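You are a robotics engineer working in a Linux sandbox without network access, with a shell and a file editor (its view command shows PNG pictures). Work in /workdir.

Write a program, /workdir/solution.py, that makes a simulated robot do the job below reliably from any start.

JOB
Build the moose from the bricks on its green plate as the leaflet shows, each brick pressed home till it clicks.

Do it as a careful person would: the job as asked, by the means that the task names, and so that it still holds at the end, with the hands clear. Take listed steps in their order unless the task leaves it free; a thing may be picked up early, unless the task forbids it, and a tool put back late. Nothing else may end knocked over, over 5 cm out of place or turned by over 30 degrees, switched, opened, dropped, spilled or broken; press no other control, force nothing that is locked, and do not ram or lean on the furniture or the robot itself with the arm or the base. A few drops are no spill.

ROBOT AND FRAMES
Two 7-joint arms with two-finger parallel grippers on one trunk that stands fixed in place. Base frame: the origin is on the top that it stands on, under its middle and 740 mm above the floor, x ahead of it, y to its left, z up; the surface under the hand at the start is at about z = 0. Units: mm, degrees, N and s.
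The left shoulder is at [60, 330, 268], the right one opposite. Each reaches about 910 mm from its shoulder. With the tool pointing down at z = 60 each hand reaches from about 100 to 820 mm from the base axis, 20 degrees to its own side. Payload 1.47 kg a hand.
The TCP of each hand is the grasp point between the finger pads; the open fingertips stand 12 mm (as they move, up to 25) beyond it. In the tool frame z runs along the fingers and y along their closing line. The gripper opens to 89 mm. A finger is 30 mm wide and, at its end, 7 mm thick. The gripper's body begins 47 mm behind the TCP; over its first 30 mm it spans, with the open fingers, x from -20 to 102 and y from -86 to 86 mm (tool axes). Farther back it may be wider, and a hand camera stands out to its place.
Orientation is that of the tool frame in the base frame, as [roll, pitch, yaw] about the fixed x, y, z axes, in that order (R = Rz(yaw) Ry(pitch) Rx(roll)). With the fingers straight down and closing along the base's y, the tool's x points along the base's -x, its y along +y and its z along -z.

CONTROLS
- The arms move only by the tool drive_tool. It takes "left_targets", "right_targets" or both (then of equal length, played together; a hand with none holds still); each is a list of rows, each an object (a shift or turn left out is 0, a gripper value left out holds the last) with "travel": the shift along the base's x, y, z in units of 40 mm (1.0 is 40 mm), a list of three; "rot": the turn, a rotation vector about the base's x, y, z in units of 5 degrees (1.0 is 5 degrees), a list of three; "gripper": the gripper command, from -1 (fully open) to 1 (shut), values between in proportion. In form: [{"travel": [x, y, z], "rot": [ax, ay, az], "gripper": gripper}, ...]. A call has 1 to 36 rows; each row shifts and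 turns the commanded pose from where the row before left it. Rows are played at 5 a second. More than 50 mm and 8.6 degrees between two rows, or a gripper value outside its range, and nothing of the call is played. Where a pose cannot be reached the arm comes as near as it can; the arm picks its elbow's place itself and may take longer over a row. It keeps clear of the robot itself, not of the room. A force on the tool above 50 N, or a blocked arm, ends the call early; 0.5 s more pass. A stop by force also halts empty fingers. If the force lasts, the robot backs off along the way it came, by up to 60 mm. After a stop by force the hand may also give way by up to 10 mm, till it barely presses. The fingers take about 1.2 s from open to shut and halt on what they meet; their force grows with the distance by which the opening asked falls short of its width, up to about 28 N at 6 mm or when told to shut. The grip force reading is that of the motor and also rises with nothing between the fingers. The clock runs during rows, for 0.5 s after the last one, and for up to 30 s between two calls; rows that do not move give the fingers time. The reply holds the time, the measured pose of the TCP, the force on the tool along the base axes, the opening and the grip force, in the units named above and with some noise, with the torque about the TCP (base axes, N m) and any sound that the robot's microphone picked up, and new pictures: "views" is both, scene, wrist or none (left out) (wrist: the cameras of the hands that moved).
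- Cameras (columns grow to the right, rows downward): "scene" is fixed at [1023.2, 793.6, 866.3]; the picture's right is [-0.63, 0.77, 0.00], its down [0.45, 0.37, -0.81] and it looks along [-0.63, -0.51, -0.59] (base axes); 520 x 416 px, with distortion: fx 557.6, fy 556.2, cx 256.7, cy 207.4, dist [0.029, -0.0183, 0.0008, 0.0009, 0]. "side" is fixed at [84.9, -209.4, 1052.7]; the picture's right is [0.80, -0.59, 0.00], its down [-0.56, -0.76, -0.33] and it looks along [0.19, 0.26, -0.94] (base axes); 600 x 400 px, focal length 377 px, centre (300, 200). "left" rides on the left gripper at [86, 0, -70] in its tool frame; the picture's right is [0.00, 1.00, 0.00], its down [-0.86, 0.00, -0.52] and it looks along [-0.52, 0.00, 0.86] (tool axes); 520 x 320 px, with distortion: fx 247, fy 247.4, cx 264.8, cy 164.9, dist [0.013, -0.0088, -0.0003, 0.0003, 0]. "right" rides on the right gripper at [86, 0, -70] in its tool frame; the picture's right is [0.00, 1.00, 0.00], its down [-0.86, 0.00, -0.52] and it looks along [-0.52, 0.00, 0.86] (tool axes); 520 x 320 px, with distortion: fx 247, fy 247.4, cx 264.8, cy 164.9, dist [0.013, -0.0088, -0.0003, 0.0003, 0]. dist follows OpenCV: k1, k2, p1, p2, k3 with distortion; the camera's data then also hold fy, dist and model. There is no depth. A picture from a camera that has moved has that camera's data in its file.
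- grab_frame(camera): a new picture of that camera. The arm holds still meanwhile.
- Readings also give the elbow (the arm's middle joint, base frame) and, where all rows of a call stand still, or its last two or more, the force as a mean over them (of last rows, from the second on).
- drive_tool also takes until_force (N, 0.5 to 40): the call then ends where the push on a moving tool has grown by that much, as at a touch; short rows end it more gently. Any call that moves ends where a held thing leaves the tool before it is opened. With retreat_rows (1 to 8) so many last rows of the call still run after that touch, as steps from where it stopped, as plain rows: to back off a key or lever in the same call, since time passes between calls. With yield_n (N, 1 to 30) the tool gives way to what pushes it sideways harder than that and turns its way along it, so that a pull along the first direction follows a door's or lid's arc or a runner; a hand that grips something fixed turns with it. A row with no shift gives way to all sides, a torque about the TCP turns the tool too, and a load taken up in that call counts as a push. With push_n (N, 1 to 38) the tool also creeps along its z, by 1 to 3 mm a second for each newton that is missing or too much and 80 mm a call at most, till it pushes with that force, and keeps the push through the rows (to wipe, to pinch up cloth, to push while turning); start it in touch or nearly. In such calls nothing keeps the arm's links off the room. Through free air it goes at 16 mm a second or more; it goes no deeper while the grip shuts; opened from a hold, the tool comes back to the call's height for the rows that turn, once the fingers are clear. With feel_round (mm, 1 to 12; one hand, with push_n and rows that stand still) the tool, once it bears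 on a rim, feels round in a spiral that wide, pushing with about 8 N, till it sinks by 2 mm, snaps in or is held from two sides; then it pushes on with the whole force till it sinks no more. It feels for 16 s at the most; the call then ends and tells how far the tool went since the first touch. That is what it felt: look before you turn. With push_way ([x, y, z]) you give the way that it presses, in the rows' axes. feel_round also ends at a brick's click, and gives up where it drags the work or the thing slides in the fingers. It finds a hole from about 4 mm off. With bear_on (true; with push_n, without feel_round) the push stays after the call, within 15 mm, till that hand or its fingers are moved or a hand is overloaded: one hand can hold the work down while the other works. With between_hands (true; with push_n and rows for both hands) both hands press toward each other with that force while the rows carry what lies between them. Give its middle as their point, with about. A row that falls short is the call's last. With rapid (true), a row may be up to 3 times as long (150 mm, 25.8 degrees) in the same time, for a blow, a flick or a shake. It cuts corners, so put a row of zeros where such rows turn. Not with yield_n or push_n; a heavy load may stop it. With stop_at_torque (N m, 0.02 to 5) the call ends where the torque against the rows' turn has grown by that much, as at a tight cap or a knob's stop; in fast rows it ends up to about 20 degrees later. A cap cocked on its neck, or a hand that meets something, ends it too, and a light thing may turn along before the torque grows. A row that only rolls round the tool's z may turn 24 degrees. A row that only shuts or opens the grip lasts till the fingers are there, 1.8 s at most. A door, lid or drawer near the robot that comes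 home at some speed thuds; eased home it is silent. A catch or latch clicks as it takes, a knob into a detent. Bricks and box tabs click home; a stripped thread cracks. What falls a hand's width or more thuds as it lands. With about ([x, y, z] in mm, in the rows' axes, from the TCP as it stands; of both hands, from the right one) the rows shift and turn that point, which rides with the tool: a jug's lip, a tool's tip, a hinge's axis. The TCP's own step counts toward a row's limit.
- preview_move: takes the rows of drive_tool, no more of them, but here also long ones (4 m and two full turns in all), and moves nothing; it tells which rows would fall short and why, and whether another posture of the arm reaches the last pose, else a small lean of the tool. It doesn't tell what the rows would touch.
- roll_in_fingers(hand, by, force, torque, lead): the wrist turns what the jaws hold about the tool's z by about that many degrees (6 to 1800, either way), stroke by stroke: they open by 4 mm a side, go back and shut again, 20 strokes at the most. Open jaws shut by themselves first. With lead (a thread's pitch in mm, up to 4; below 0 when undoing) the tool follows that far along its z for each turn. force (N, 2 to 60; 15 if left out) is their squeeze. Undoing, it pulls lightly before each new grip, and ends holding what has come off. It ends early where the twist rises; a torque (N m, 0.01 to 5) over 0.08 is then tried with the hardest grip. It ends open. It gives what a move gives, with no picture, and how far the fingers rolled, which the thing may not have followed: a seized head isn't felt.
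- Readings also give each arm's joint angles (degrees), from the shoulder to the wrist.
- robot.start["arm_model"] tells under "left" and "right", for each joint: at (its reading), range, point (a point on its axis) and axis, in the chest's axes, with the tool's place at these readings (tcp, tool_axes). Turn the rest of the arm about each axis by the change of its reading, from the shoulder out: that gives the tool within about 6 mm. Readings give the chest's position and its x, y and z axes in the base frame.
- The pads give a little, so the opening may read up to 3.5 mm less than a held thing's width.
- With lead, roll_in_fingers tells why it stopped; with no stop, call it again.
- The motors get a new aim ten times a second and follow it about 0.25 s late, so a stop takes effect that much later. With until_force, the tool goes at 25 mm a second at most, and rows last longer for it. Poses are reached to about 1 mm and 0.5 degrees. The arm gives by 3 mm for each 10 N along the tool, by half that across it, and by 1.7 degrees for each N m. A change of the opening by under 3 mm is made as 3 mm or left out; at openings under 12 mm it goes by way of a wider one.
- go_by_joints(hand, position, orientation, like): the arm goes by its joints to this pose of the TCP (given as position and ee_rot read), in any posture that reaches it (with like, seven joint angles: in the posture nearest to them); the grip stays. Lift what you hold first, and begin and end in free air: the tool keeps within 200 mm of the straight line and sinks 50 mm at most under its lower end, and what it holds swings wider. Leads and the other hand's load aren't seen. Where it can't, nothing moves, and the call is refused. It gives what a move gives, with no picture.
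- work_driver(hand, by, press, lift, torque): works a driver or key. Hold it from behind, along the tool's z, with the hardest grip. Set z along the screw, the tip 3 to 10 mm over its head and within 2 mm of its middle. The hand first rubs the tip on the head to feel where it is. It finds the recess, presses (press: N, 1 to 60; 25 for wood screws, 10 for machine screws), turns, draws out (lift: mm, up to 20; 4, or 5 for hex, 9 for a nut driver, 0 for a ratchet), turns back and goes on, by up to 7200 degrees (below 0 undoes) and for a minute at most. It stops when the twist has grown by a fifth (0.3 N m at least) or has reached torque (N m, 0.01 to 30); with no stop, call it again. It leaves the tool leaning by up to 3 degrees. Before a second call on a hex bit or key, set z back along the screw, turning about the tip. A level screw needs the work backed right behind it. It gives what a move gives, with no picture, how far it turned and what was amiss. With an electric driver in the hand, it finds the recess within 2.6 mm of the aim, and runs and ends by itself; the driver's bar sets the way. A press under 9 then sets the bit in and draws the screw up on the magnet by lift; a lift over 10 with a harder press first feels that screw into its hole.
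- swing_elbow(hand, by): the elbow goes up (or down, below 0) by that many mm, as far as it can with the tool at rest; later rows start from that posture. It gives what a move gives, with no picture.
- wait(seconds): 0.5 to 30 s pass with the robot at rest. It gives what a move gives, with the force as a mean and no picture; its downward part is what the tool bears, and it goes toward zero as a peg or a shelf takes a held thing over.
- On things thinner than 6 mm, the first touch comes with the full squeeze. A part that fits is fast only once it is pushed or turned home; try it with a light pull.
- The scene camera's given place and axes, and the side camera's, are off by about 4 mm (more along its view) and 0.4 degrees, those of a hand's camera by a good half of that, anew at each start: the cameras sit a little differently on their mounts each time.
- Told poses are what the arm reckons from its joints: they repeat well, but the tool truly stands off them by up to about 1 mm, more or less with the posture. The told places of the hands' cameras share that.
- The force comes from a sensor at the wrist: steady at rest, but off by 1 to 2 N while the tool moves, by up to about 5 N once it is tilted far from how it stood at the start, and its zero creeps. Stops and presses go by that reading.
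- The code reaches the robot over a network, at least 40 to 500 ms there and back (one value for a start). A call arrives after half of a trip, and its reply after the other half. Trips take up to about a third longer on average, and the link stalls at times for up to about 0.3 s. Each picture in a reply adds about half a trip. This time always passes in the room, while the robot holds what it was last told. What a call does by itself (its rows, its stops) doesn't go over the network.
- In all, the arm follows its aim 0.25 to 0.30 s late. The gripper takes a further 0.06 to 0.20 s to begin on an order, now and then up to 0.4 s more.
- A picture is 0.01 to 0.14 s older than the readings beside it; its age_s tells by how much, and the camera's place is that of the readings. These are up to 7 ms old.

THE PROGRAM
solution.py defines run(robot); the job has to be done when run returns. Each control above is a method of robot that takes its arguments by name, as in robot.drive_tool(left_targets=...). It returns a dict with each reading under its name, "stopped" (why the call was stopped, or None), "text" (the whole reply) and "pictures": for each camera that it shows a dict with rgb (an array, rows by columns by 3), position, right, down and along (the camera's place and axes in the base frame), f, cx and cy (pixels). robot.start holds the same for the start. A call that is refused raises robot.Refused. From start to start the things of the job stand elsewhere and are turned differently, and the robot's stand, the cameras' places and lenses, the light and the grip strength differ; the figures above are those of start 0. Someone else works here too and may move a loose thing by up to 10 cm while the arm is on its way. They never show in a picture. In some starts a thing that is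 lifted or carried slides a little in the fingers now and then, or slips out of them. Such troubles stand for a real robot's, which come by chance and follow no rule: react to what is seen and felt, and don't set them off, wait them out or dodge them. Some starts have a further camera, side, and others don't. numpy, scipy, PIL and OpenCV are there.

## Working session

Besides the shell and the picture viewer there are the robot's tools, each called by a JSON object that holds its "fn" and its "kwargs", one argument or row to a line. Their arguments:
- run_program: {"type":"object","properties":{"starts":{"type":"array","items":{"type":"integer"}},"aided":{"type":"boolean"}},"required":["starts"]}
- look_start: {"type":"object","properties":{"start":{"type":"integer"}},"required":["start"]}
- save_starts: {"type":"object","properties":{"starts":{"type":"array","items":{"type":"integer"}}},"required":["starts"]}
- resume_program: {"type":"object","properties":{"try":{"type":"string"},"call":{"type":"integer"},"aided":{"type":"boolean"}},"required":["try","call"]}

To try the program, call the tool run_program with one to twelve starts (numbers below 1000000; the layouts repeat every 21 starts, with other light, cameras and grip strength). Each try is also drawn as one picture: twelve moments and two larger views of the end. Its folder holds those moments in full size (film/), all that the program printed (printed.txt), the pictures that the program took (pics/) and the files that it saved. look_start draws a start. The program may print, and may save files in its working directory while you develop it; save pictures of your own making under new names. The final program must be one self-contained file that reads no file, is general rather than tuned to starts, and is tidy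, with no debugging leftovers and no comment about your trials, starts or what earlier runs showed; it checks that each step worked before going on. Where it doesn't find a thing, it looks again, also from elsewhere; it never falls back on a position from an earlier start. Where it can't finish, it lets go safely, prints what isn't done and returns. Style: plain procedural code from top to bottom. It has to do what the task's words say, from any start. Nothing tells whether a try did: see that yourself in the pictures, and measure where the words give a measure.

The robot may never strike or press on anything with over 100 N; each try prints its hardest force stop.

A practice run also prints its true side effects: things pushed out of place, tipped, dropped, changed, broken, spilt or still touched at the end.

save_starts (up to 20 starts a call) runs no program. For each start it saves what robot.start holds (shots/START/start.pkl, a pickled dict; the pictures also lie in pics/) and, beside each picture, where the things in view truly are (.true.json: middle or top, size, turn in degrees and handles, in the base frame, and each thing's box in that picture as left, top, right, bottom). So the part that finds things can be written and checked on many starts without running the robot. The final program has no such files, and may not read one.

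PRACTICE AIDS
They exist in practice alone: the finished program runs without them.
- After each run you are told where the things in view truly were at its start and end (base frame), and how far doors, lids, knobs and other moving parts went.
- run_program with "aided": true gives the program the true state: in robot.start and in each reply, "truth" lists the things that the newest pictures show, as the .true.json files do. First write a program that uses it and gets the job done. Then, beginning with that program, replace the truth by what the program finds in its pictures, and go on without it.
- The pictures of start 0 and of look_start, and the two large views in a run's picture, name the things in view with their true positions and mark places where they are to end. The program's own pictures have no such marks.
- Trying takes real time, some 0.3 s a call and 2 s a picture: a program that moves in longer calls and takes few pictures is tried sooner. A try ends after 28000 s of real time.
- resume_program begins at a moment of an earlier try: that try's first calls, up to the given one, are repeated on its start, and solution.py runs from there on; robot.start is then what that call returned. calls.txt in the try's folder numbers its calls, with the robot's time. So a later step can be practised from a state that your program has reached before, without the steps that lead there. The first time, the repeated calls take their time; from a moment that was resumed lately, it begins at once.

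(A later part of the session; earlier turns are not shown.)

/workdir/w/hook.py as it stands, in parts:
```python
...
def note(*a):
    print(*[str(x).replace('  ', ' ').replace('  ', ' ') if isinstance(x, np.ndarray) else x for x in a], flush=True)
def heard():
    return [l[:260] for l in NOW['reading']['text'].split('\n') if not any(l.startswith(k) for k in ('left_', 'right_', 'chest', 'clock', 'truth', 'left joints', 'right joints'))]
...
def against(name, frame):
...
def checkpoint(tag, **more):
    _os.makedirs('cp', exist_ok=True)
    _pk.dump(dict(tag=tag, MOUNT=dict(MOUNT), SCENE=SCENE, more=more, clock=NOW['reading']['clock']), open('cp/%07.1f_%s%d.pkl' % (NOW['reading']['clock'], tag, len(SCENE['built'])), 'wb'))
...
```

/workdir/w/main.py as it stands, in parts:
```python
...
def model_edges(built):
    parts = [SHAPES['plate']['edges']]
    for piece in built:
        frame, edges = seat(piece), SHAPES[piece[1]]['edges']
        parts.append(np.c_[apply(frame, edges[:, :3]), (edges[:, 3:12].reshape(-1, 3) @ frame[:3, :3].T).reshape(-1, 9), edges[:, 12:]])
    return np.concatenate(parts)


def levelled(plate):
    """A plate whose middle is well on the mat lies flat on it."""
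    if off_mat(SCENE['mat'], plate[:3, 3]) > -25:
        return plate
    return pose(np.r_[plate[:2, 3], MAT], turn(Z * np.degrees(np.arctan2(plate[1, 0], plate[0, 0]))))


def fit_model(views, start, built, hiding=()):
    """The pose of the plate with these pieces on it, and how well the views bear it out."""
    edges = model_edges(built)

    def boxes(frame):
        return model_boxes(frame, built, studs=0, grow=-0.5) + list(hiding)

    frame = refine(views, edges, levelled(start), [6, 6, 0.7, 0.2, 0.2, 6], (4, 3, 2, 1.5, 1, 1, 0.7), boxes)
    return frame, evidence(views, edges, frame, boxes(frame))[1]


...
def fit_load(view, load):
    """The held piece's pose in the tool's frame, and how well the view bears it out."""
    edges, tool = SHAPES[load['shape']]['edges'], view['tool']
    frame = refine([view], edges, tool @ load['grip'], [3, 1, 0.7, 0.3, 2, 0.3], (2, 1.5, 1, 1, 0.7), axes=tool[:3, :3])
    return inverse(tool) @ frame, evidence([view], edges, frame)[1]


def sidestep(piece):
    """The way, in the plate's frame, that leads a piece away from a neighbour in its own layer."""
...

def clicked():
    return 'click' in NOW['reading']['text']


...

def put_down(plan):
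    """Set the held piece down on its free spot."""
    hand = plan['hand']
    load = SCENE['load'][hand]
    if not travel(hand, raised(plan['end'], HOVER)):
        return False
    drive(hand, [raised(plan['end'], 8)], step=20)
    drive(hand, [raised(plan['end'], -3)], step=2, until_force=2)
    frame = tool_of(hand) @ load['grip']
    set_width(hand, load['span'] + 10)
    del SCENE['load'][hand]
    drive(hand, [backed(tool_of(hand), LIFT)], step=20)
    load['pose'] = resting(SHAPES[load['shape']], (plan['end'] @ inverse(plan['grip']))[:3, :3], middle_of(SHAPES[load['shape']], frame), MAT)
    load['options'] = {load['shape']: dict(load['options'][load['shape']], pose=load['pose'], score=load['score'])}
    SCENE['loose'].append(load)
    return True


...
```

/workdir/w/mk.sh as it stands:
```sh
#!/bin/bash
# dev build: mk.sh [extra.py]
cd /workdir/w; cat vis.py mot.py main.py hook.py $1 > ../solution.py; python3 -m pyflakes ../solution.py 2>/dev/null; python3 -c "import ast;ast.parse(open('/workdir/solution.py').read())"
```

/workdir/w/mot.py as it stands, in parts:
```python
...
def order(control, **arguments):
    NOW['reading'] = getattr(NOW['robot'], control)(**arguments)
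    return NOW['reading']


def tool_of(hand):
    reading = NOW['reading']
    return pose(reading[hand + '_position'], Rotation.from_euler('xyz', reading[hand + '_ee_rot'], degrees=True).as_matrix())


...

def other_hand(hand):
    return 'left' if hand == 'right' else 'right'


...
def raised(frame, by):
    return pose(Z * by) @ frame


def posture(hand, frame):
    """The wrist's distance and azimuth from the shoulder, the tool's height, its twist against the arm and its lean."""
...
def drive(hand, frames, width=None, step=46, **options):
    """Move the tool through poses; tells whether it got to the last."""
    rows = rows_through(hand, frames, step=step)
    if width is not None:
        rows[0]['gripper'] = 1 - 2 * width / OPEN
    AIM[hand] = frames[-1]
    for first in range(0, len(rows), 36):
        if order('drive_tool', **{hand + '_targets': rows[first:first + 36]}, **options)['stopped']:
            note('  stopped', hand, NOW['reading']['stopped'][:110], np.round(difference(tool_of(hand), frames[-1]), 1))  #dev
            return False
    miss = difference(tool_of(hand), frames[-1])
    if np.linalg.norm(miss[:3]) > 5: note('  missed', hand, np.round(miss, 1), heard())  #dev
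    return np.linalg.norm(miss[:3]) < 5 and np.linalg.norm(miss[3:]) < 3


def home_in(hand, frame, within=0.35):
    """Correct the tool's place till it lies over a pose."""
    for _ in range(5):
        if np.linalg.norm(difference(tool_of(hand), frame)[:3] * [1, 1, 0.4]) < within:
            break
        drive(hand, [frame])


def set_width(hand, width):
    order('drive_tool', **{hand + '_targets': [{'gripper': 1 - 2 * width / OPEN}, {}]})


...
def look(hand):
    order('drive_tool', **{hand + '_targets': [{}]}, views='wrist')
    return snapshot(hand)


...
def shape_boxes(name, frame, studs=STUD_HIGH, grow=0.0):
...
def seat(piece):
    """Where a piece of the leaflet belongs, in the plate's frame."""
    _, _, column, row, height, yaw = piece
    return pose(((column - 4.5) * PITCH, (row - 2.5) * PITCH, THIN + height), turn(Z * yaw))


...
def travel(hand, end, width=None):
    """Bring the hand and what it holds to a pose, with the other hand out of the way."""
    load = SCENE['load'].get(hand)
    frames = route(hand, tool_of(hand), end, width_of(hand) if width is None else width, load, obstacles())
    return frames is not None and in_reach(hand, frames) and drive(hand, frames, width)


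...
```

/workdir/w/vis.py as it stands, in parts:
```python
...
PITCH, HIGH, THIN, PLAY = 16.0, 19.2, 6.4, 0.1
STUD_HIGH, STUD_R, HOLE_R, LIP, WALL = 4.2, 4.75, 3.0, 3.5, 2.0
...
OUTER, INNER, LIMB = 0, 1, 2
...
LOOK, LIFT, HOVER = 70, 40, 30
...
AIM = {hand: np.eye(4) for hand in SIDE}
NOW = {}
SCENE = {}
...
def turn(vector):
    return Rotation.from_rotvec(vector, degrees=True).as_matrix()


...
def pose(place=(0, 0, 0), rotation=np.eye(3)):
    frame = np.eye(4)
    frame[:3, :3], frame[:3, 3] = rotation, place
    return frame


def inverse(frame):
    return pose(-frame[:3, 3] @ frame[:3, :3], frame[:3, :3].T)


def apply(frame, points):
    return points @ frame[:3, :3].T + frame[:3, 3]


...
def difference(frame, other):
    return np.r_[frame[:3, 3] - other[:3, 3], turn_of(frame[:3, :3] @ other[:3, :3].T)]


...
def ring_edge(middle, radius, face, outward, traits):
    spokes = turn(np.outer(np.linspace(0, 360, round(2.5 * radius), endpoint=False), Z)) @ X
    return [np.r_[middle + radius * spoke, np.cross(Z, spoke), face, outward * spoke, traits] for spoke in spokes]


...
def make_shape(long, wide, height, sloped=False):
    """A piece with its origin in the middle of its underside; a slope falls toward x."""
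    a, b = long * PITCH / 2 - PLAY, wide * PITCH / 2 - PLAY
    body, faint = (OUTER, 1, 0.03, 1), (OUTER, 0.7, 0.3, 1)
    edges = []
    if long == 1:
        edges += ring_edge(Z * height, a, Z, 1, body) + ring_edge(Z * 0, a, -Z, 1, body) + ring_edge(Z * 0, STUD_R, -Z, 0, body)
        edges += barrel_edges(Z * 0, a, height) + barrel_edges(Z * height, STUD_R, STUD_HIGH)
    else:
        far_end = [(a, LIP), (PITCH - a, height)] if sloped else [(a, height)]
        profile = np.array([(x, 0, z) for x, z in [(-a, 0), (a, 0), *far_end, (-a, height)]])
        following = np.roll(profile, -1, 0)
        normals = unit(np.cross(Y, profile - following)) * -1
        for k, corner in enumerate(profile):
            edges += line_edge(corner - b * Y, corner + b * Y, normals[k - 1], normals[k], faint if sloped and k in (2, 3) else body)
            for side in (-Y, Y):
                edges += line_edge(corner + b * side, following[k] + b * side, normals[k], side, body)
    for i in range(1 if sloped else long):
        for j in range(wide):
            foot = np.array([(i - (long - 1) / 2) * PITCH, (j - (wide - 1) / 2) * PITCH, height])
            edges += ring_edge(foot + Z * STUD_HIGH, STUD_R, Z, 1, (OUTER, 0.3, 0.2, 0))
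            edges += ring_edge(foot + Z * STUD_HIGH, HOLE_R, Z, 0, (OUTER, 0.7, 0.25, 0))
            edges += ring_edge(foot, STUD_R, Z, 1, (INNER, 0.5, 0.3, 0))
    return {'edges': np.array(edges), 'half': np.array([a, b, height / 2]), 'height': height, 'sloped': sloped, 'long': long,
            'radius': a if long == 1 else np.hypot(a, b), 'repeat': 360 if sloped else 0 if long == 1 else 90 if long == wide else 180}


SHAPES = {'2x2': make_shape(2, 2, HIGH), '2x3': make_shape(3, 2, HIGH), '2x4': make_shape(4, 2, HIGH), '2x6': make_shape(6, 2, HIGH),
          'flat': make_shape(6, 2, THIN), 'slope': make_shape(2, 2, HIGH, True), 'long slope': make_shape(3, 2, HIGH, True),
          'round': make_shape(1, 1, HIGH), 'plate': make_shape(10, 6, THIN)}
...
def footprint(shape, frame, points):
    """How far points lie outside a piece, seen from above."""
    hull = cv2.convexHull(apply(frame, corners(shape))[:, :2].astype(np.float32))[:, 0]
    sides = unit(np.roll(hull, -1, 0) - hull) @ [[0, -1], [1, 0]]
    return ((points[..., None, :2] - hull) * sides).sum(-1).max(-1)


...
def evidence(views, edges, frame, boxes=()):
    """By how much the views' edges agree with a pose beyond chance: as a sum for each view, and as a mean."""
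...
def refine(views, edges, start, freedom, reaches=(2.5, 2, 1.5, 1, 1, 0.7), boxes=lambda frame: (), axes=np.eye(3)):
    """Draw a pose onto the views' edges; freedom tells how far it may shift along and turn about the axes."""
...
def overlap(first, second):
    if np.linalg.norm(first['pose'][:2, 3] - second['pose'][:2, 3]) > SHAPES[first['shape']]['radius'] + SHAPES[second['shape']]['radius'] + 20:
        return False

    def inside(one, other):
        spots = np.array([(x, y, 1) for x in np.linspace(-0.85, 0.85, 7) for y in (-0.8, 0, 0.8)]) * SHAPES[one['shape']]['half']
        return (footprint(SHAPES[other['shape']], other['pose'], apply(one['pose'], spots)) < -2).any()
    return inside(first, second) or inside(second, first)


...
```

{"fn": "resume_program", "kwargs": {
  "try": "011_start13",
  "call": 67
}}

```text
start 13: the program ran to its end; ended at 262 s after 72 calls; force stops 0; side effects: none; picture: runs/014_start13/film.png
truly, at the start (base frame, mm): green base plate middle [348.0, -73.0, 14.0], turned 91.0 degrees; grey two-by-two brick middle [106.0, 53.0, 12.0], turned -55.0 degrees; grey two-by-two brick middle [254.0, -345.0, 21.0], turned -18.0 degrees; white two-by-two brick middle [375.0, -225.0, 21.0], turned 6.0 degrees; brown two-by-two brick middle [406.0, 56.0, 21.0], turned 108.0 degrees; brown two-by-two brick middle [280.0, -417.0, 21.0], turned 159.0 degrees; white two-by-two brick middle [448.0, 175.0, 21.0], turned 98.0 degrees; brown two-by-six brick middle [26.0, 209.0, 12.0], turned 6.0 degrees; yellow two-by-two brick middle [217.0, -136.0, 21.0], turned 90.0 degrees; brown two-by-three brick middle [349.0, 317.0, 21.0], turned -52.0 degrees; brown two-by-four brick middle [76.0, -152.0, 12.0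], turned 24.0 degrees; brown two-by-two sloped brick middle [417.0, 324.0, 21.0], turned 57.0 degrees; brown two-by-four brick middle [456.0, -334.0, 21.0], turned 177.0 degrees; brown two-by-two brick middle [157.0, 144.0, 12.0], turned 163.0 degrees; black two-by-three sloped brick middle [423.0, -412.0, 21.0], turned 103.0 degrees; beige two-by-six building plate middle [193.0, -73.0, 13.0], turned 156.0 degrees
truly, at the end (base frame, mm): green base plate middle [368.0, -61.0, 14.0], turned 92.0 degrees; grey two-by-two brick middle [385.0, -108.0, 27.0], turned -88.0 degrees; grey two-by-two brick middle [254.0, -345.0, 21.0], turned -18.0 degrees; white two-by-two brick middle [375.0, -225.0, 21.0], turned 6.0 degrees; brown two-by-two brick middle [406.0, 56.0, 21.0], turned 108.0 degrees; brown two-by-two brick middle [280.0, -417.0, 21.0], turned 159.0 degrees; white two-by-two brick middle [448.0, 175.0, 21.0], turned 98.0 degrees; brown two-by-six brick middle [26.0, 209.0, 12.0], turned 6.0 degrees; yellow two-by-two brick middle [217.0, -136.0, 21.0], turned 90.0 degrees; brown two-by-three brick middle [349.0, 317.0, 21.0], turned -52.0 degrees; brown two-by-four brick middle [76.0, -152.0, 12.0], turned 24.0 degrees; brown two-by-two sloped brick middle [417.0, 324.0, 21.0], turned 57.0 degrees; brown two-by-four brick middle [456.0, -334.0, 21.0], turned 177.0 degrees; brown two-by-two brick middle [157.0, 144.0, 12.0], turned 163.0 degrees; black two-by-three sloped brick middle [423.0, -412.0, 21.0], turned 103.0 degrees; beige two-by-six building plate middle [193.0, -73.0, 13.0], turned 156.0 degrees
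 load [-0.7 -0.1 -0.3 0. 0.5 -0. ] plate [ 2.5 1.5 -0. 0.1 0.1 0. ]
 above [-1.6 0.4 6.8 0.2 -0.2 -0.2] [-0.2, -0.2, 0.1] [0.03, -0.03, 0.01] [] 190.1
 pushed [ 0.3 2.1 3.3 0.2 -0.2 -0.2] [-1.0, 0.7, 12.0] [-0.1, 0.06, -0.02] [] 192.1
  missed right [-2. -1.9 -5.6 -0.2 0.4 0.4] []
(1.6, 0) load [-0.7 0. -0.5 0. 0.2 -0. ] plate [2.8 1.8 0.1 0.1 0. 0.1]
 above [ 0.3 1.4 6.8 -0.3 -0.1 0.3] [-0.3, -0.1, 0.2] [0.01, -0.04, 0.01] [] 201.1
 pushed [ 2.2 2.9 3.1 -0.4 -0.2 0.4] [-2.5, -1.6, 14.9] [-0.04, 0.07, 0.03] [] 203.2
  missed right [-2.6 -1.1 -5.8 0.2 0.2 -0.2] []
(-1.6, 0) load [-0.9 0.2 -0.6 0. 0.6 -0.1] plate [1.6 1.1 0.2 0.1 0. 0. ]
 above [ 0.4 -1.6 7.2 0.1 -0.3 0.2] [-0.4, -0.3, 0.2] [0.04, -0.05, 0.0] [] 209.1
 pushed [ 2.3 -0.5 3. 0.2 -0.4 0.2] [-1.5, -2.3, 12.4] [0.01, 0.07, 0.01] [] 211.2
  missed right [-2.4 -1.6 -5.5 -0.3 0.3 -0.2] []
(0, 1.6) load [-1.3 -0.1 -0.5 0.1 0.5 -0.1] plate [ 1.1 1. 0. 0.1 0. -0.1]
 above [-2. 0.4 7.9 0.1 -0.1 -0.1] [-0.4, 0.0, -0.1] [0.0, -0.05, 0.0] [] 220.2
 pushed [ 0.2 1.4 2.9 0. -0.6 -0.1] [-2.5, 0.2, 13.6] [-0.14, -0.08, 0.03] [] 222.2
  missed right [-2.6 -1.4 -6. -0.2 0.9 -0.1] []
(0, -1.6) load [-1. -0.2 -0.6 0. 0.4 -0. ] plate [2.5 1. 0.1 0.1 0. 0. ]
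 above [ 2.3 0.1 6.8 0.1 -0.1 -0.1] [-0.1, -0.1, 0.0] [0.0, -0.02, 0.0] [] 231.2
 pushed [ 4. 1.3 2.5 0.1 -0.1 -0.1] [-2.6, -1.7, 14.7] [-0.06, 0.04, 0.02] [] 233.3
  missed right [-2.7 -0.5 -6.6 -0.3 -0.1 -0. ] []
(1.1, 0) load [-0.9 0.1 -0.7 0. 0.1 -0. ] plate [2.1 1.1 0.1 0.1 0.1 0. ]
 above [ 0.2 1.1 7.2 0.1 -0.2 0.1] [-0.1, -0.1, 0.0] [0.01, 0.0, 0.0] [] 239.2
 pushed [ 2.4 2. 2.7 0.1 -0.5 -0. ] [-2.2, -2.7, 15.3] [-0.05, 0.1, 0.01] [] 241.2
  missed right [-2.6 -1.1 -6.1 -0.2 0.5 -0. ] []
(0, 1.1) load [-0.7 -0.1 -1. -0. -0.1 0. ] plate [1.9 1.1 0.1 0.1 0. 0. ]
 above [-1.4 -0.1 7.5 0.2 -0.1 -0. ] [-0.2, -0.1, 0.0] [0.01, -0.03, 0.0] [] 245.1
 pushed [ 1.4 1.3 2.5 0.2 -0.6 0.1] [-3.7, -2.1, 16.6] [-0.09, -0.09, -0.04] [] 247.1
  missed right [-2.9 -1.1 -6. -0.1 0.4 -0. ] []
(0, 0) load [-0.9 -0.2 -0.9 -0. 0.7 0. ] plate [2.1 1.4 0. 0.1 0.1 0.1]
 above [-0.3 0.1 6.9 -0.1 -0.1 -0.1] [-0.1, 0.1, 0.2] [-0.02, -0.01, 0.0] [] 255.2
 pushed [ 2.1 1.3 -1.7 0.4 -0.3 0.4] [-3.0, -2.7, 16.9] [0.0, 0.26, 0.01] ['heard: click'] 257.2
open [ 2.1 1.2 -1.8 0.3 -0.3 0.4] [-0.2, 0.0, 0.1] [-0.01, -0.03, 0.01] [] 259.2
  missed right [-1.5 -1.2 -6.9 -0.1 0.2 -0.1] []
up [-1.5 -1.2 23.1 -0.1 0.2 -0.1] [-0.2, 0.1, -0.1] [-0.02, -0.03, 0.0] [] 260.9
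[ 1.4 1.6 -0.1 0.1 -0. 0.2]
```

```bash
cd /workdir/w; python3 - <<'E'
s=open('main.py').read()
a=s.index("def clicked():"); b=s.index("def put_down(")
s=s[:a]+'''def studs_under(piece):
    """The studs that take a piece, in the plate's frame."""
    studs = []
    for name, frame in [('plate', pose())] + [(other[1], seat(other)) for other in SCENE['built']]:
        studs += list(apply(frame, SHAPES[name]['studs']))
    studs = np.array(studs)
    return studs[(np.abs(studs[:, 2] - seat(piece)[2, 3]) < 1) & (footprint(SHAPES[piece[1]], seat(piece), studs) < 0)]


def push_home(hand, normal, pivot, zero, limit):
    """Press against a normal in short steps, free of side force, and rock a little at the end; tells whether it clicked."""
    start = tool_of(hand)[:3, 3]
    outward = turn(Z * posture(hand, tool_of(hand))[1]) @ X
    rocks = [X, -X + Y, -X - Y, X - Y, X + Y, -X]
    log = []  #dev
    for _ in range(16):
        force, moved = force_of(hand) - zero, tool_of(hand)[:3, 3] - start
        depth, rock = np.clip(0.3 * (limit - force @ normal), 0, 2), np.zeros(3)
        if force @ normal > limit - 4:
            if not rocks or -moved @ normal < 2.5:
                break
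            rock = 0.8 * rocks.pop(0)
        aside = 0.2 * force - 0.6 * moved - 0.25 * depth * outward
        step = aside - normal * (aside @ normal + depth)
        reading = order('drive_tool', **{hand + '_targets': [{'travel': (step / 80).tolist(), 'rot': (rock / 10).tolist()}] * 2},
                        about=(pivot - start).tolist())
        log.append('%.1f/%.0f' % ((tool_of(hand)[:3, 3] - start) @ normal, (force_of(hand) - zero) @ normal) + 'r' * int(rock.any()))  #dev
        if 'click' in reading['text'] or reading['stopped']:
            break
    note('  push', ' '.join(log), 'drift', np.round(tool_of(hand)[:2, 3] - start[:2], 1), np.round(force_of(hand)[:2], 1), heard())  #dev
    return 'click' in NOW['reading']['text']


def touch_down(hand, start, end):
    """Go from a pose toward another till the tool just bears on something; tells whether it does."""
    drive(hand, [start], step=10)
    home_in(hand, start)
    zero = force_of(hand)
    drive(hand, [end], step=1, until_force=2)
    return zero, bool(NOW['reading']['stopped'])


def press_on(plan, piece):
    """Carry the held piece to its seat and press it home."""
    hand = plan['hand']
    load = SCENE['load'][hand]
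    load['grip'] = load['grip'] @ plan['spin']
    edges, target = SHAPES[piece[1]]['edges'], seat(piece)

    def tool_at(height, aside=0.0):
        return SCENE['plate'] @ pose(Z * height + aside * sidestep(piece)) @ target @ inverse(load['grip'])

    if not travel(hand, tool_at(HOVER)):
        return False
    view = look(hand)
    grip, held = fit_load(view, load)
    plate, mean = fit_model([view], SCENE['plate'], SCENE['built'], shape_boxes(load['shape'], view['tool'] @ grip, grow=0.5), target[:3, 3])
    note('  hover', np.round(difference(grip, load['grip']), 1), '%.2f' % held, 'plate', np.round(difference(plate, SCENE['plate']), 1), '%.2f' % mean, against('plate', plate))  #dev
    SCENE['plate'], load['grip'] = levelled(plate), pose(grip[:3, 3], load['grip'][:3, :3])
    if sidestep(piece).any():
        drive(hand, [tool_at(HOVER - 3, 2)])
        drive(hand, [tool_at(8, 2)], step=5, until_force=3)
    checkpoint('press', plan=plan, piece=piece)  #dev
    home = False
    for attempt in range(4):
        zero, touched = touch_down(hand, tool_at(7), tool_at(0))
        view = look(hand)
        frame = view['tool'] @ load['grip']
        plate, mean = fit_model([view], SCENE['plate'], SCENE['built'], shape_boxes(load['shape'], frame, grow=0.5), target[:3, 3])
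        normal = SCENE['plate'][:3, 2]
        height = (frame[:3, 3] - (plate @ target)[:3, 3]) @ normal
        frame = refine([view], edges, pose(normal * (STUD_HIGH - height)) @ frame, [2, 2, 0.05, 0.1, 0.1, 0.3], (1.5, 1, 1, 0.7))
        miss = difference(frame, plate @ target)
        note('  touch', touched, '%.1f' % height, 'miss', np.round(miss, 1), '%.2f %.2f' % (evidence([view], edges, frame)[1], mean), 'plate', np.round(difference(plate, SCENE['plate']), 1), against('plate', plate))  #dev
        SCENE['plate'] = levelled(plate)
        load['grip'] = inverse(view['tool']) @ SCENE['plate'] @ inverse(plate) @ pose(frame[:3, 3], turn(-miss[3:] * [1, 1, 0]) @ frame[:3, :3])
        if np.linalg.norm(miss[:3] - normal * (miss[:3] @ normal)) > 0.6:
            drive(hand, [raised(tool_of(hand), 3)])
            zero, touched = touch_down(hand, tool_at(7), tool_at(0))
            note('  again', np.round(difference(tool_of(hand), tool_at(0)), 1))  #dev
        studs = studs_under(piece)
        home = push_home(hand, normal, apply(plate, studs.mean(0)), zero, min(14 + 3.2 * len(studs), 40))
        if home or difference(tool_of(hand), tool_at(0))[:3] @ normal < 1.5:
            break
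        drive(hand, [raised(tool_of(hand), 14)], step=5)
    relax(hand, zero)
    set_width(hand, load['span'] + 7)
    del SCENE['load'][hand]
    drive(hand, [raised(tool_of(hand), 45)], step=20)
    plate, mean = fit_model([look(hand)], SCENE['plate'], SCENE['built'] + [piece])
    note('  after', np.round(difference(plate, SCENE['plate']), 1), '%.2f' % mean, against('plate', plate))  #dev
    SCENE['plate'] = levelled(plate)
    return home


def relax(hand, zero):
    """Take the push off the tool."""
    force = force_of(hand) - zero
    outward = turn(Z * posture(hand, tool_of(hand))[1]) @ X
    step = force * [0.15, 0.15, 0.27] + 0.07 * force[2] * outward
    order('drive_tool', **{hand + '_targets': [{'travel': (step / 80).tolist()}] * 2})
    note('  relax', np.round(force_of(hand) - zero, 1))  #dev


'''+s[b:]
s=s.replace('''def fit_model(views, start, built, hiding=()):
    """The pose of the plate with these pieces on it, and how well the views bear it out."""
    edges = model_edges(built)
''','''def fit_model(views, start, built, hiding=(), near=None):
    """The pose of the plate with these pieces on it, truest near a place on it, and how well the views bear it out."""
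    edges = model_edges(built)
    if near is not None:
        edges[:, 13] *= 1.5 / (1 + (np.linalg.norm(edges[:, :3] - near, axis=1) / 45) ** 2)
''')
open('main.py','w').write(s)
s=open('vis.py').read()
s=s.replace("""    for i in range(1 if sloped else long):
        for j in range(wide):
            foot = np.array([(i - (long - 1) / 2) * PITCH, (j - (wide - 1) / 2) * PITCH, height])
            edges += ring_edge(foot + Z * STUD_HIGH, STUD_R, Z, 1, (OUTER, 0.3, 0.2, 0))
            edges += ring_edge(foot + Z * STUD_HIGH, HOLE_R, Z, 0, (OUTER, 0.7, 0.25, 0))
            edges += ring_edge(foot, STUD_R, Z, 1, (INNER, 0.5, 0.3, 0))
    return {'edges': np.array(edges), 'half'""","""    studs = np.array([((i - (long - 1) / 2) * PITCH, (j - (wide - 1) / 2) * PITCH, height)
                      for i in range(1 if sloped else long) for j in range(wide)])
    for foot in studs:
        edges += ring_edge(foot + Z * STUD_HIGH, STUD_R, Z, 1, (OUTER, 0.3, 0.2, 0))
        edges += ring_edge(foot + Z * STUD_HIGH, HOLE_R, Z, 0, (OUTER, 0.7, 0.25, 0))
        edges += ring_edge(foot, STUD_R, Z, 1, (INNER, 0.5, 0.3, 0))
    return {'edges': np.array(edges), 'studs': studs, 'half'""")
open('vis.py','w').write(s)
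s=open('mot.py').read()
s=s.replace('''def other_hand(''','''def force_of(hand):
    return np.array(NOW['reading'][hand + '_contact_force'])


def other_hand(''')
s=s.replace("""            note('  stopped', hand,""","""            if options.get('until_force', 9) > 2: note('  stopped', hand,""")
s=s.replace("""            return False
    miss =""","""            AIM[hand] = tool_of(hand)
            return False
    miss =""")
open('mot.py','w').write(s)
E
./mk.sh; echo /workdir/runs/011_start13/cp/00113.1_step0.pkl > resume.txt; grep -n " 113.1 s" ../runs/011_start13/calls.txt
```

```text
51:51 113.1 s go_by_joints
```

{"fn": "resume_program", "kwargs": {
  "try": "011_start13",
  "call": 51,
  "aided": true
}}

```text
start 13: the program crashed; ended at 824 s after 489 calls; force stops 0; side effects: none; picture: runs/015_start13/film.png
truly, at the start (base frame, mm): green base plate middle [348.0, -73.0, 14.0], turned 91.0 degrees; grey two-by-two brick middle [106.0, 53.0, 12.0], turned -55.0 degrees; grey two-by-two brick middle [254.0, -345.0, 21.0], turned -18.0 degrees; white two-by-two brick middle [375.0, -225.0, 21.0], turned 6.0 degrees; brown two-by-two brick middle [406.0, 56.0, 21.0], turned 108.0 degrees; brown two-by-two brick middle [280.0, -417.0, 21.0], turned 159.0 degrees; white two-by-two brick middle [448.0, 175.0, 21.0], turned 98.0 degrees; brown two-by-six brick middle [26.0, 209.0, 12.0], turned 6.0 degrees; yellow two-by-two brick middle [217.0, -136.0, 21.0], turned 90.0 degrees; brown two-by-three brick middle [349.0, 317.0, 21.0], turned -52.0 degrees; brown two-by-four brick middle [76.0, -152.0, 12.0], turned 24.0 degrees; brown two-by-two sloped brick middle [417.0, 324.0, 21.0], turned 57.0 degrees; brown two-by-four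 brick middle [456.0, -334.0, 21.0], turned 177.0 degrees; brown two-by-two brick middle [157.0, 144.0, 12.0], turned 163.0 degrees; black two-by-three sloped brick middle [423.0, -412.0, 21.0], turned 103.0 degrees; beige two-by-six building plate middle [193.0, -73.0, 13.0], turned 156.0 degrees
truly, at the end (base frame, mm): green base plate middle [342.0, -73.0, 14.0], turned 94.0 degrees; grey two-by-two brick middle [362.0, -119.0, 27.0], turned -86.0 degrees; grey two-by-two brick middle [357.0, -55.0, 27.0], turned 4.0 degrees; white two-by-two brick middle [305.0, -11.0, 46.0], turned 5.0 degrees; brown two-by-two brick middle [357.0, -55.0, 123.0], turned 94.0 degrees; brown two-by-two brick middle [362.0, -119.0, 46.0], turned -176.0 degrees; white two-by-two brick middle [305.0, -11.0, 27.0], turned 94.0 degrees; brown two-by-six brick middle [359.0, -87.0, 66.0], turned -86.0 degrees; yellow two-by-two brick middle [305.0, -11.0, 66.0], turned 95.0 degrees; brown two-by-three brick middle [361.0, -111.0, 85.0], turned -86.0 degrees; brown two-by-four brick middle [357.0, -55.0, 85.0], turned 94.0 degrees; brown two-by-two sloped brick middle [359.0, -87.0, 104.0], turned -86.0 degrees; brown two-by-four brick middle [356.0, -39.0, 104.0], turned -86.0 degrees; brown two-by-two brick middle [357.0, -55.0, 46.0], turned 94.0 degrees; black two-by-three sloped brick middle [354.0, -15.0, 123.0], turned 94.0 degrees; beige two-by-six building plate middle [188.0, -63.0, 13.0], turned 150.0 degrees
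 0.2] v48 err [0.3, -0.5, 0.1] 0.4
  push -0.1/5 -0.4/6 -0.5/9 -0.7/12 -1.5/15 -3.3/14 -3.4/18 -3.5/21 drift [0.3 0.3] [0.5 1.4] ['heard: click']
  relax [ 2.5 0.5 11.6]
  missed right [-4.1 -2.8 -6.4 -0.3 0.4 0.1] []
  after [ 0. 0.2 -0.5 0. 0.1 -0.2] 0.34 v49 err [0.3, -0.3, -0.2] 0.2
12 ('brown', '2x2') [405. 56. 10.] ('right', '-2.0', 45) 720.7 2159
  refit [ 1.1 -0. -0.9 -0.1 0. -0.2] mean 0.29 v50 err [0.1, -0.4, -0.4] -0.1
  shut 31.6 27.3 [-0.6, 0.6, 0.0]
  hover [-0.1 0.2 -0. 0. 1. -0. ] 0.45 plate [-0.2 0. -0.1 0.1 -0.2 0.2] 0.24 v51 err [0.2, -0.3, 0.2] 0.4
  touch True 3.4 miss [ 0.6 0.2 4.2 -0.1 0.3 -0.1] 0.41 0.29 plate [ 0. 0. -0.1 0.2 -0.2 0. ] v52 err [0.2, -0.3, 0.2] 0.5
  again [ 0.2 0.1 4.4 -0. -0. -0.1]
  push -0.2/4 -0.4/8 -1.0/8 -3.5/9 drift [-0.1 0.2] [0.3 0.2] ['heard: click']
  relax [1. 0.6 3.3]
  after [-0.4 -0.4 -0.3 0.2 -0.2 -0. ] 0.28 v53 err [0.8, 0.3, -0.0] 0.5
13 ('black', 'long slope') [ 423. -411. 9.] ('right', '-1.4', 45) 760.5 2298
  refit [-0.2 -0.9 -0.1 -0.3 -0.1 0.2] mean 0.34 v54 err [0.0, -0.2, -0.5] -0.3
  shut 31.6 27.0 [-0.5, 0.9, 0.3]
  hover [-0.1 -0.1 -0.2 0. -1.2 -0. ] 0.06 plate [-0. -0.2 -0.2 0. -0. 0.2] 0.38 v55 err [0.8, 0.1, 0.1] 0.7
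  touch True 3.5 miss [ 0. 0.3 4.2 -0.2 0. -0.3] -0.07 0.35 plate [ 0.5 0.3 0. 0. -0. -0.1] v56 err [0.3, -0.6, -0.7] 0.6
  push -0.3/2 -0.5/7 -0.7/10 -2.7/10 -3.2/11 drift [-0.7 -0.4] [-2.1 0.1] ['heard: click']
  relax [ 0.2 -0.1 5.6]
  after [-0.9 -0. -0.5 0.1 0.2 -0.3] 0.29 v57 err [0.4, 0.4, -0.2] 0.3
14 ('beige', 'flat') [194. -73. 8.] ('left', '-0.5', 45) 809.5 2465
  refit [-1.2 0.2 -0.5 0.2 1.1 0.1] mean 0.49 v58 err [-1.4, 0.0, -0.7] -0.1
  shut 31.6 27.3 [0.0, -0.4, 0.1]
  stopped left stopped in row 2 (left hand): the held thing left the tool; the commanded pose is now the measured one [ 0.1 0. 0.1 -0.3 -0.2 -0.1]
Traceback (most recent call last):
  File "solution.py", line 1321, in run
    if not build(piece):
           ~~~~~^^^^^^^
  File "solution.py", line 1299, in build
    plan = first_feasible(building_plans(thing, piece), thing, 5)
                          ~~~~~~~~~~~~~~^^^^^^^^^^^^^^
  File "solution.py", line 982, in building_plans
    if thing['pose'][2, 2] < 0.8:
       ~~~~~^^^^^^^^
TypeError: 'NoneType' object is not subscriptable
```

```bash
cd /workdir; grep -v "^  missed\|^  shut" runs/015_start13/printed.txt | cut -c1-150 | head -108; uptime
```

```text
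resumed step 113.1 113.1
0 ('grey', '2x2') [105. 53. 1.] ('right', '-1.2', 45) 113.1 160
  refit [ 0.8 -0.3 -1. -0. -0.1 -0.1] mean 0.38 v0 err [0.1, -0.5, -0.5] -0.3
  hover [-0.2 -0.1 -0. 0.1 0.7 -0.1] 0.51 plate [ 0.1 -0.2 0. -0.4 -0.1 0.1] 0.41 v1 err [0.1, -0.3, 0.3] 0.6
  touch True 3.2 miss [ 0.7 -0.1 4.2 0.1 0.1 0. ] 0.43 0.44 plate [-0.2 0.1 0.2 0.1 0. -0.1] v2 err [-0.2, -0.2, 0.5] 0.5
  again [ 0.2 0.6 4.1 -0. 0. 0. ]
  push 0.0/6 -0.4/9 -2.4/8 -3.1/10 drift [0.2 0. ] [0.8 0.7] ['heard: click']
  relax [1.3 0.4 4.2]
  after [-0.7 0. 0.1 0.1 -0.1 0. ] 0.46 v3 err [0.1, -0.2, 0.4] 0.5
1 ('grey', '2x2') [ 254. -344. 9.] ('right', '-1.1', 45) 162.4 349
  refit [-0.3 -0.4 0.4 0.1 -0.1 0.8] mean 0.34 v4 err [-0.4, 0.1, -0.4] -0.2
  hover [-0.6 0.1 -0.1 0. -0. -0. ] 0.54 plate [ 0.1 -0.3 0.1 -0. -0. 0.1] 0.35 v5 err [0.2, -0.5, 0.4] 0.6
  touch True 2.9 miss [ 0.8 0.1 4.2 -0.4 0.1 -0.2] 0.44 0.34 plate [-0.5 -0.3 0.3 -0.1 -0. -0. ] v6 err [-0.3, -0.9, 0.6] 0.5
  again [0.1 0.3 4.1 0. 0. 0.3]
  push 0.0/6 -0.4/10 -1.1/10 -2.9/12 drift [ 0.2 -0.1] [ 0.8 -1.1] ['heard: click']
  relax [0.3 1.1 4.1]
  after [-0.9 -0.6 0.1 -0.1 -0.2 0.6] 0.37 v7 err [-0.2, -0.4, 0.4] 0.1
2 ('white', '2x2') [447. 174. 10.] ('left', '-2.3', 45) 210.5 501
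  refit [ 0.4 0.2 -0.7 -0.1 -0.1 -0.7] mean 0.52 v8 err [-0.7, -0.8, -0.4] -0.3
  hover [ 0.4 -0.2 -0. 0. 0.8 -0. ] 0.57 plate [-0.8 0.4 -0.3 -0. -0.1 0.2] 0.49 v9 err [-1.1, -0.1, -0.0] 0.2
  touch True 3.4 miss [ 0.3 0.2 4.2 0.1 -0.1 -0.3] 0.51 0.53 plate [-0.1 -0.3 -0.2 -0. -0.1 0.2] v10 err [-1.2, -0.3, 0.1] 0.5
  push -0.1/5 -0.5/9 -0.6/10 -2.9/10 -3.1/14 drift [ 0.1 -0.1] [0.5 0.3] ['heard: click']
  relax [ 0.9 -1. 5.3]
  after [ 0.1 -0.2 0. 0.1 -0.1 -0.1] 0.55 v11 err [-1.1, -0.5, 0.3] 0.4
3 ('brown', '2x2') [ 280. -417. 8.] ('right', '-1.4', 45) 251.5 636
  refit [-0.1 0. 0.4 0.1 -0. -0.7] mean 0.33 v12 err [-0.4, 0.1, -0.5] -0.2
  hover [ 0.4 0.3 -0.1 0. 0.5 -0. ] 0.43 plate [ 0.9 0. 0.2 0. -0. -0.3] 0.42 v13 err [-0.2, -0.5, 0.5] 0.1
  touch True 3.9 miss [-0. 0.4 4.2 0.3 -0.2 -0.2] 0.44 0.44 plate [-0.1 -0.2 0.4 0. 0. 0.1] v14 err [-0.3, -0.6, 0.7] 0.2
  push -1.0/3 -1.4/7 -3.1/8 -3.8/8 -4.1/13 drift [ 0.1 -0.3] [-1.4 0. ] ['heard: click']
  relax [ 1.2 -0.3 4. ]
  after [-0.8 -0.2 0.1 0.1 -0.1 -0.1] 0.46 v15 err [-0.2, 0.2, 0.4] 0.0
4 ('brown', '2x2') [155. 143. -1.] ('right', '-1.4', 45) 285.4 756
  refit [ 2.1 0.4 0.8 0. -0.1 0. ] mean 0.35 v16 err [0.1, -0.3, -0.6] -0.3
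  hover [-0.2 0.1 -0.1 0. 0.7 -0. ] 0.44 plate [ 0.2 -0.4 0. 0. -0.1 0.1] 0.37 v17 err [0.0, -0.2, 0.3] 0.1
  touch True 3.2 miss [ 0.8 0. 4.2 0.1 0.1 -0.1] 0.42 0.39 plate [-0.1 -0.2 0.1 0. -0. 0.1] v18 err [-0.1, -0.4, 0.4] 0.2
  again [ 0.6 -0.1 4.3 -0.1 -0. -0. ]
  push -0.2/4 -0.6/9 -0.7/11 -3.1/10 -3.2/15 drift [-0.4 0.3] [-3. 0.4] ['heard: click']
  relax [0.6 1.1 6.1]
  after [-0.8 0.1 -0.1 0.1 -0.2 0.2] 0.41 v19 err [0.1, -0.3, 0.2] 0.4
5 ('white', '2x2') [ 375. -225. 9.] ('right', '-2.5', 45) 329.6 905
  refit [-0.2 -0.5 -0. 0.1 -0.1 0.1] mean 0.52 v20 err [-0.2, -0.1, -0.4] 0.4
  hover [ 0.9 0.3 0. 0.1 0.7 -0.1] 0.52 plate [0.4 0.1 0. 0.2 0. 0.1] 0.44 v21 err [0.5, -0.2, 0.3] 0.5
  touch True 3.8 miss [ 0.3 0.4 4.2 -0.1 -0.3 0. ] 0.53 0.46 plate [ 0.2 0.3 0.1 0.2 -0. -0. ] v22 err [0.7, 0.1, 0.4] 0.5
  push -0.6/3 -0.9/6 -1.4/11 -2.9/11 -4.1/13 -4.2/19 -4.6/23 drift [ 0.1 -0.2] [-2.9 -3.4] ['heard: click']
  relax [1. 1.3 6.1]
  after [-1.1 -1.3 -0.1 0.2 -0. -0.2] 0.50 v23 err [0.6, -0.2, 0.2] 0.3
   no right [538. 94. 34. 92. 0. -0. 0.] True True ht hand would fall short: row 5, 6, 7, 8, 9 (row 5: the arm would meet the other arm; short by 45.0
   no right [538. 94. 34. -88. 0. -0. 0.] True True right hand would fall short: row 4, 5, 6, 7 (row 4: the arm would meet the other arm; short by 123
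6 ('brown', '2x6') [ 27. 208. 2.] None 367.1 1034
   no right [538. 94. 30. -88. 0. -0. 0.] True True ld fall short: row 4, 5, 6, 7, 8, 9, 10, 11 (row 4: the arm would meet the other arm; short by 123
   no right [538. 94. 30. 92. 0. -0. 0.] True True , 9, 10, 11, 12, 13, 14, 15, 16, 17, 18, 19 (row 5: the arm would meet the other arm; short by 45.0
   no right [539. 100. 32. 86. 2. -15. 0.] True False , 9, 10, 11, 12, 13, 14, 15, 16, 17, 18, 19 (row 5: the arm would meet the other arm; short by 4
   no right [539. 100. 32. -94. 2. -15. 0.] True True short: row 5, 6, 7, 8, 9, 10, 11, 12, 13, 14 (row 5: the arm would meet the other arm; short by 
   no right [539. 91. 32. -86. -1. 15. 0.] True True  short: row 5, 6, 7, 8, 9, 10, 11, 12, 13, 14 (row 5: the arm would meet the other arm; short by 
   no right [539. 91. 32. 94. -1. 15. 0.] True True  10, 11, 12, 13, 14, 15, 16, 17, 18, 19, 20 (row 6: the arm would meet the other arm; short by 27.
   no right [546. 106. 33. 80. 3. -30. 0.] True False  10, 11, 12, 13, 14, 15, 16, 17, 18, 19, 20 (row 6: the arm would meet the other arm; short by 2
   no right [ 546. 106. 33. -100. 3. -30. 0.] True False  10, 11, 12, 13, 14, 15, 16, 17, 18, 19, 20 (row 6: the arm would meet the other arm; short b
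   no right [556. 110. 33. 75. 5. -45. 0.] False False  10, 11, 12, 13, 14, 15, 16, 17, 18, 19, 20 (row 6: the arm would meet the other arm; short by 
   no right [ 556. 110. 33. -105. 5. -45. 0.] False False  10, 11, 12, 13, 14, 15, 16, 17, 18, 19, 20 (row 6: the arm would meet the other arm; short 
   no left [ 198. -138. 33. -37. 3. -30. 0.] False False every row is in reach
   no left [ 184. -134. 32. -40. 2. -15. 0.] True False every row is in reach
   no left [ 237. -144. 33. -30. 5. -45. 0.] False False every row is in reach
   no right [546. 86. 33. -80. -3. 30. 0.] True False every row is in reach
   no right [546. 86. 33. 100. -3. 30. 0.] True True  15, 16, 17, 18, 19, 20, 21, 22, 23, 24, 25 (row 11: the arm would meet the other arm; short by 2
   no right [ 566. 114. 30. -108. 6. -60. 0.] False False  15, 16, 17, 18, 19, 20, 21, 22, 23, 24, 25 (row 11: the arm would meet the other arm; short
  move left [ 198. -138. 33. 143. 3. -30. 0.] [330. 167. 40.]
  refit [-1.7 2.1 -2.2 -0.1 0.3 0.4] mean 0.40 v24 err [-1.1, 0.7, -0.4] 0.1
6 ('brown', '2x6') [330. 154. 9.] ('left', '-1.3', 45) 404.9 1122
  refit [-0.3 0.1 -0.2 0.1 -0. 0.2] mean 0.45 v25 err [-0.9, 0.5, -0.5] 0.2
  hover [ 0.5 0.4 0. 0. -0.2 -0.2] 0.41 plate [-1.5 0.5 -0.3 -0. -0.1 0.2] 0.44 v26 err [-0.9, 0.3, 0.0] 0.5
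  touch True 3.7 miss [-0.1 -0.5 4.2 0.2 -0.1 -0.1] 0.39 0.51 plate [ 0.6 -0.3 -0.1 -0.1 -0. 0.2] v27 err [-1.3, -0.1, 0.2] 0.7
  push 0.0/4 -0.2/8 -0.3/9 -0.4/13 -0.5/16 -1.9/16 -3.1/17 -3.2/21 -3.7/25 drift [-0.1 0.2] [-0.6 3.8] ['heard: click']
  relax [ 1.4 -2. 11.8]
  after [-0.1 0.6 -0.3 0.1 -0.1 -0.1] 0.34 v28 err [-0.4, 0.6, -0.0] 0.5
   no left [492. -72. 40. -18. 0. -1. 0.] True True  fall short: row 3, 4, 5, 6, 7, 8, 9 (row 3: joint 1 at its end (1 is at the shoulder); short by 5
7 ('yellow', '2x2') [ 217. -136. 9.] ('right', '-1.0', 45) 452.9 1288
  refit [ 0.1 -0.2 0.3 -0.5 1. 0.2] mean 0.40 v29 err [0.4, -0.0, -0.3] 0.0
  hover [-0.5 0.4 -0.3 0. 0.5 -0. ] 0.47 plate [ 1.3 -0.6 -0.4 0.1 0.1 -0.1] 0.37 v30 err [1.0, -0.0, -0.1] 0.4
  touch True 3.3 miss [ 0. 0.4 4.2 0.2 -0.2 0.3] 0.44 0.40 plate [-0.4 0.7 -0.2 0.2 0.1 -0.2] v31 err [0.5, -0.4, 0.1] 0.2
  push 0.0/5 -0.3/8 -0.4/10 -1.6/10 -3.0/13 -3.0/16 -3.2/20 drift [0.3 0.2] [-1.5 -1.5] ['heard: click']
  relax [2.2 1.3 7.3]
  after [ 0.1 -0. -0.6 0.2 0. 0.3] 0.35 v32 err [0.7, -0.4, -0.3] 0.5
8 ('brown', '2x3') [349. 317. 8.] ('left', '-1.0', 45) 498.2 1424
  refit [ 0.2 0.3 1.2 -0.1 -0.1 0.9] mean 0.48 v33 err [-0.1, 0.0, -0.3] 0.6
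  hover [-0.5 0. -0.3 -0. 0.1 0. ] 0.39 plate [-1.8 0.3 -0.2 0. -0. 0. ] 0.40 v34 err [-1.1, -0.1, 0.1] 0.5
  touch True 3.3 miss [ 0.1 -0.5 4.2 0. 0.1 -0.3] 0.34 0.40 plate [ 0.1 -0.8 -0.2 -0. -0. 0.4] v35 err [-1.0, 0.2, 0.1] -0.1
  push 0.0/3 -0.2/6 -0.3/8 -0.4/11 -0.5/14 -3.2/14 drift [-0.2 0.1] [0. 0.] ['heard: click']
  relax [ 0.9 -1.8 6.6]
  after [-0.6 0.6 -0.3 -0.2 -0. 0.1] 0.29 v36 err [-1.7, -0.2, -0.0] 0.0
   no left [486. -89. 31. -67. 0. -0. 0.] True True left hand would fall short: row 6, 7, 8, 9 (row 6: the arm would meet the other arm; short by 65.0
   no left [480. -87. 31. 112. 0. -0. 0.] True True left hand would fall short: row 6, 7, 8, 9 (row 6: the arm would meet the other arm; short by 33.0
9 ('brown', '2x4') [ 75. -152. -1.] ('right', '1.7', 45) 541.6 1556
  refit [ 0.3 -0.7 0.4 -0.3 0. 0.3] mean 0.44 v37 err [-0.8, -0.6, -0.7] 0.5
  hover [-1.1 0.3 -0.5 0. -0.3 -0. ] 0.28 plate [ 1.5 0.2 -0.2 0. -0.1 0.1] 0.35 v38 err [-0.2, -0.1, 0.1] 0.2
  touch True 3.7 miss [ 0.2 0.4 4.2 0.1 0. -0.3] 0.27 0.40 plate [-0.2 -0.6 -0.2 0. -0.1 0.3] v39 err [-0.4, -0.7, 0.1] 0.5
  push 0.0/5 -0.2/8 -0.3/10 -0.5/14 -3.4/14 drift [ 0. -0.1] [-0.1 0.1] ['heard: click']
  relax [0.3 1.3 6.2]
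  after [-0.1 0.1 -0.3 0.1 -0. -0.1] 0.36 v40 err [-0.5, -0.5, -0.0] 0.4
10 ('brown', 'slope') [417. 324. 9.] ('left', '-1.4', 45) 599.5 1711
  refit [-0. -0.8 -0. -0.3 0.2 1.3] mean 0.43 v41 err [0.1, -0.9, -0.5] 0.9
  hover [-0.3 0.2 -0. 0. 0.2 -0. ] 0.27 plate [-1. 0.6 0.2 0. -0. -0.2] 0.24 v42 err [-1.5, 0.0, 0.5] 0.2
  touch True 3.6 miss [ 0.4 -0.6 4.2 0. -0.1 -0.5] 0.06 0.40 plate [ 0.5 -0.4 -0.2 -0. -0.1 0.6] v43 err [-1.0, 0.6, 0.1] -0.2
  again [-0.2 -0.5 4.7 -0. 0. 0. ]
  push 0.0/4 -0.1/7 -0.1/12 -0.1/15 -0.1/18 -0.1/23 -0.1/24 drift [-0.1 0.2] [-1.3 2.1] []
  touch True 5.3 miss [ 0.2 -2.9 4.2 0.1 -0.2 -0.1] 0.11 0.38 plate [-0.2 3.7 -0.4 -0. -0.1 0.2] v44 err [-1.2, 0.3, -0.1] -0.0
  again [-0.1 -0. 3.4 -0. -0. -0.1]
  push -0.1/4 -0.4/5 -1.1/9 -2.3/9 -3.6/9 drift [0.2 0.2] [ 1.1 -1.8] ['heard: click']
  relax [ 1.2 -0.9 5.9]
 05:25:44 up  2:49,  0 users,  load average: 0.00, 0.00, 0.00
```

```bash
cd /workdir; python3 w/sv.py 015_start13 55o 56 57o 58
```

```text
(no output)
```

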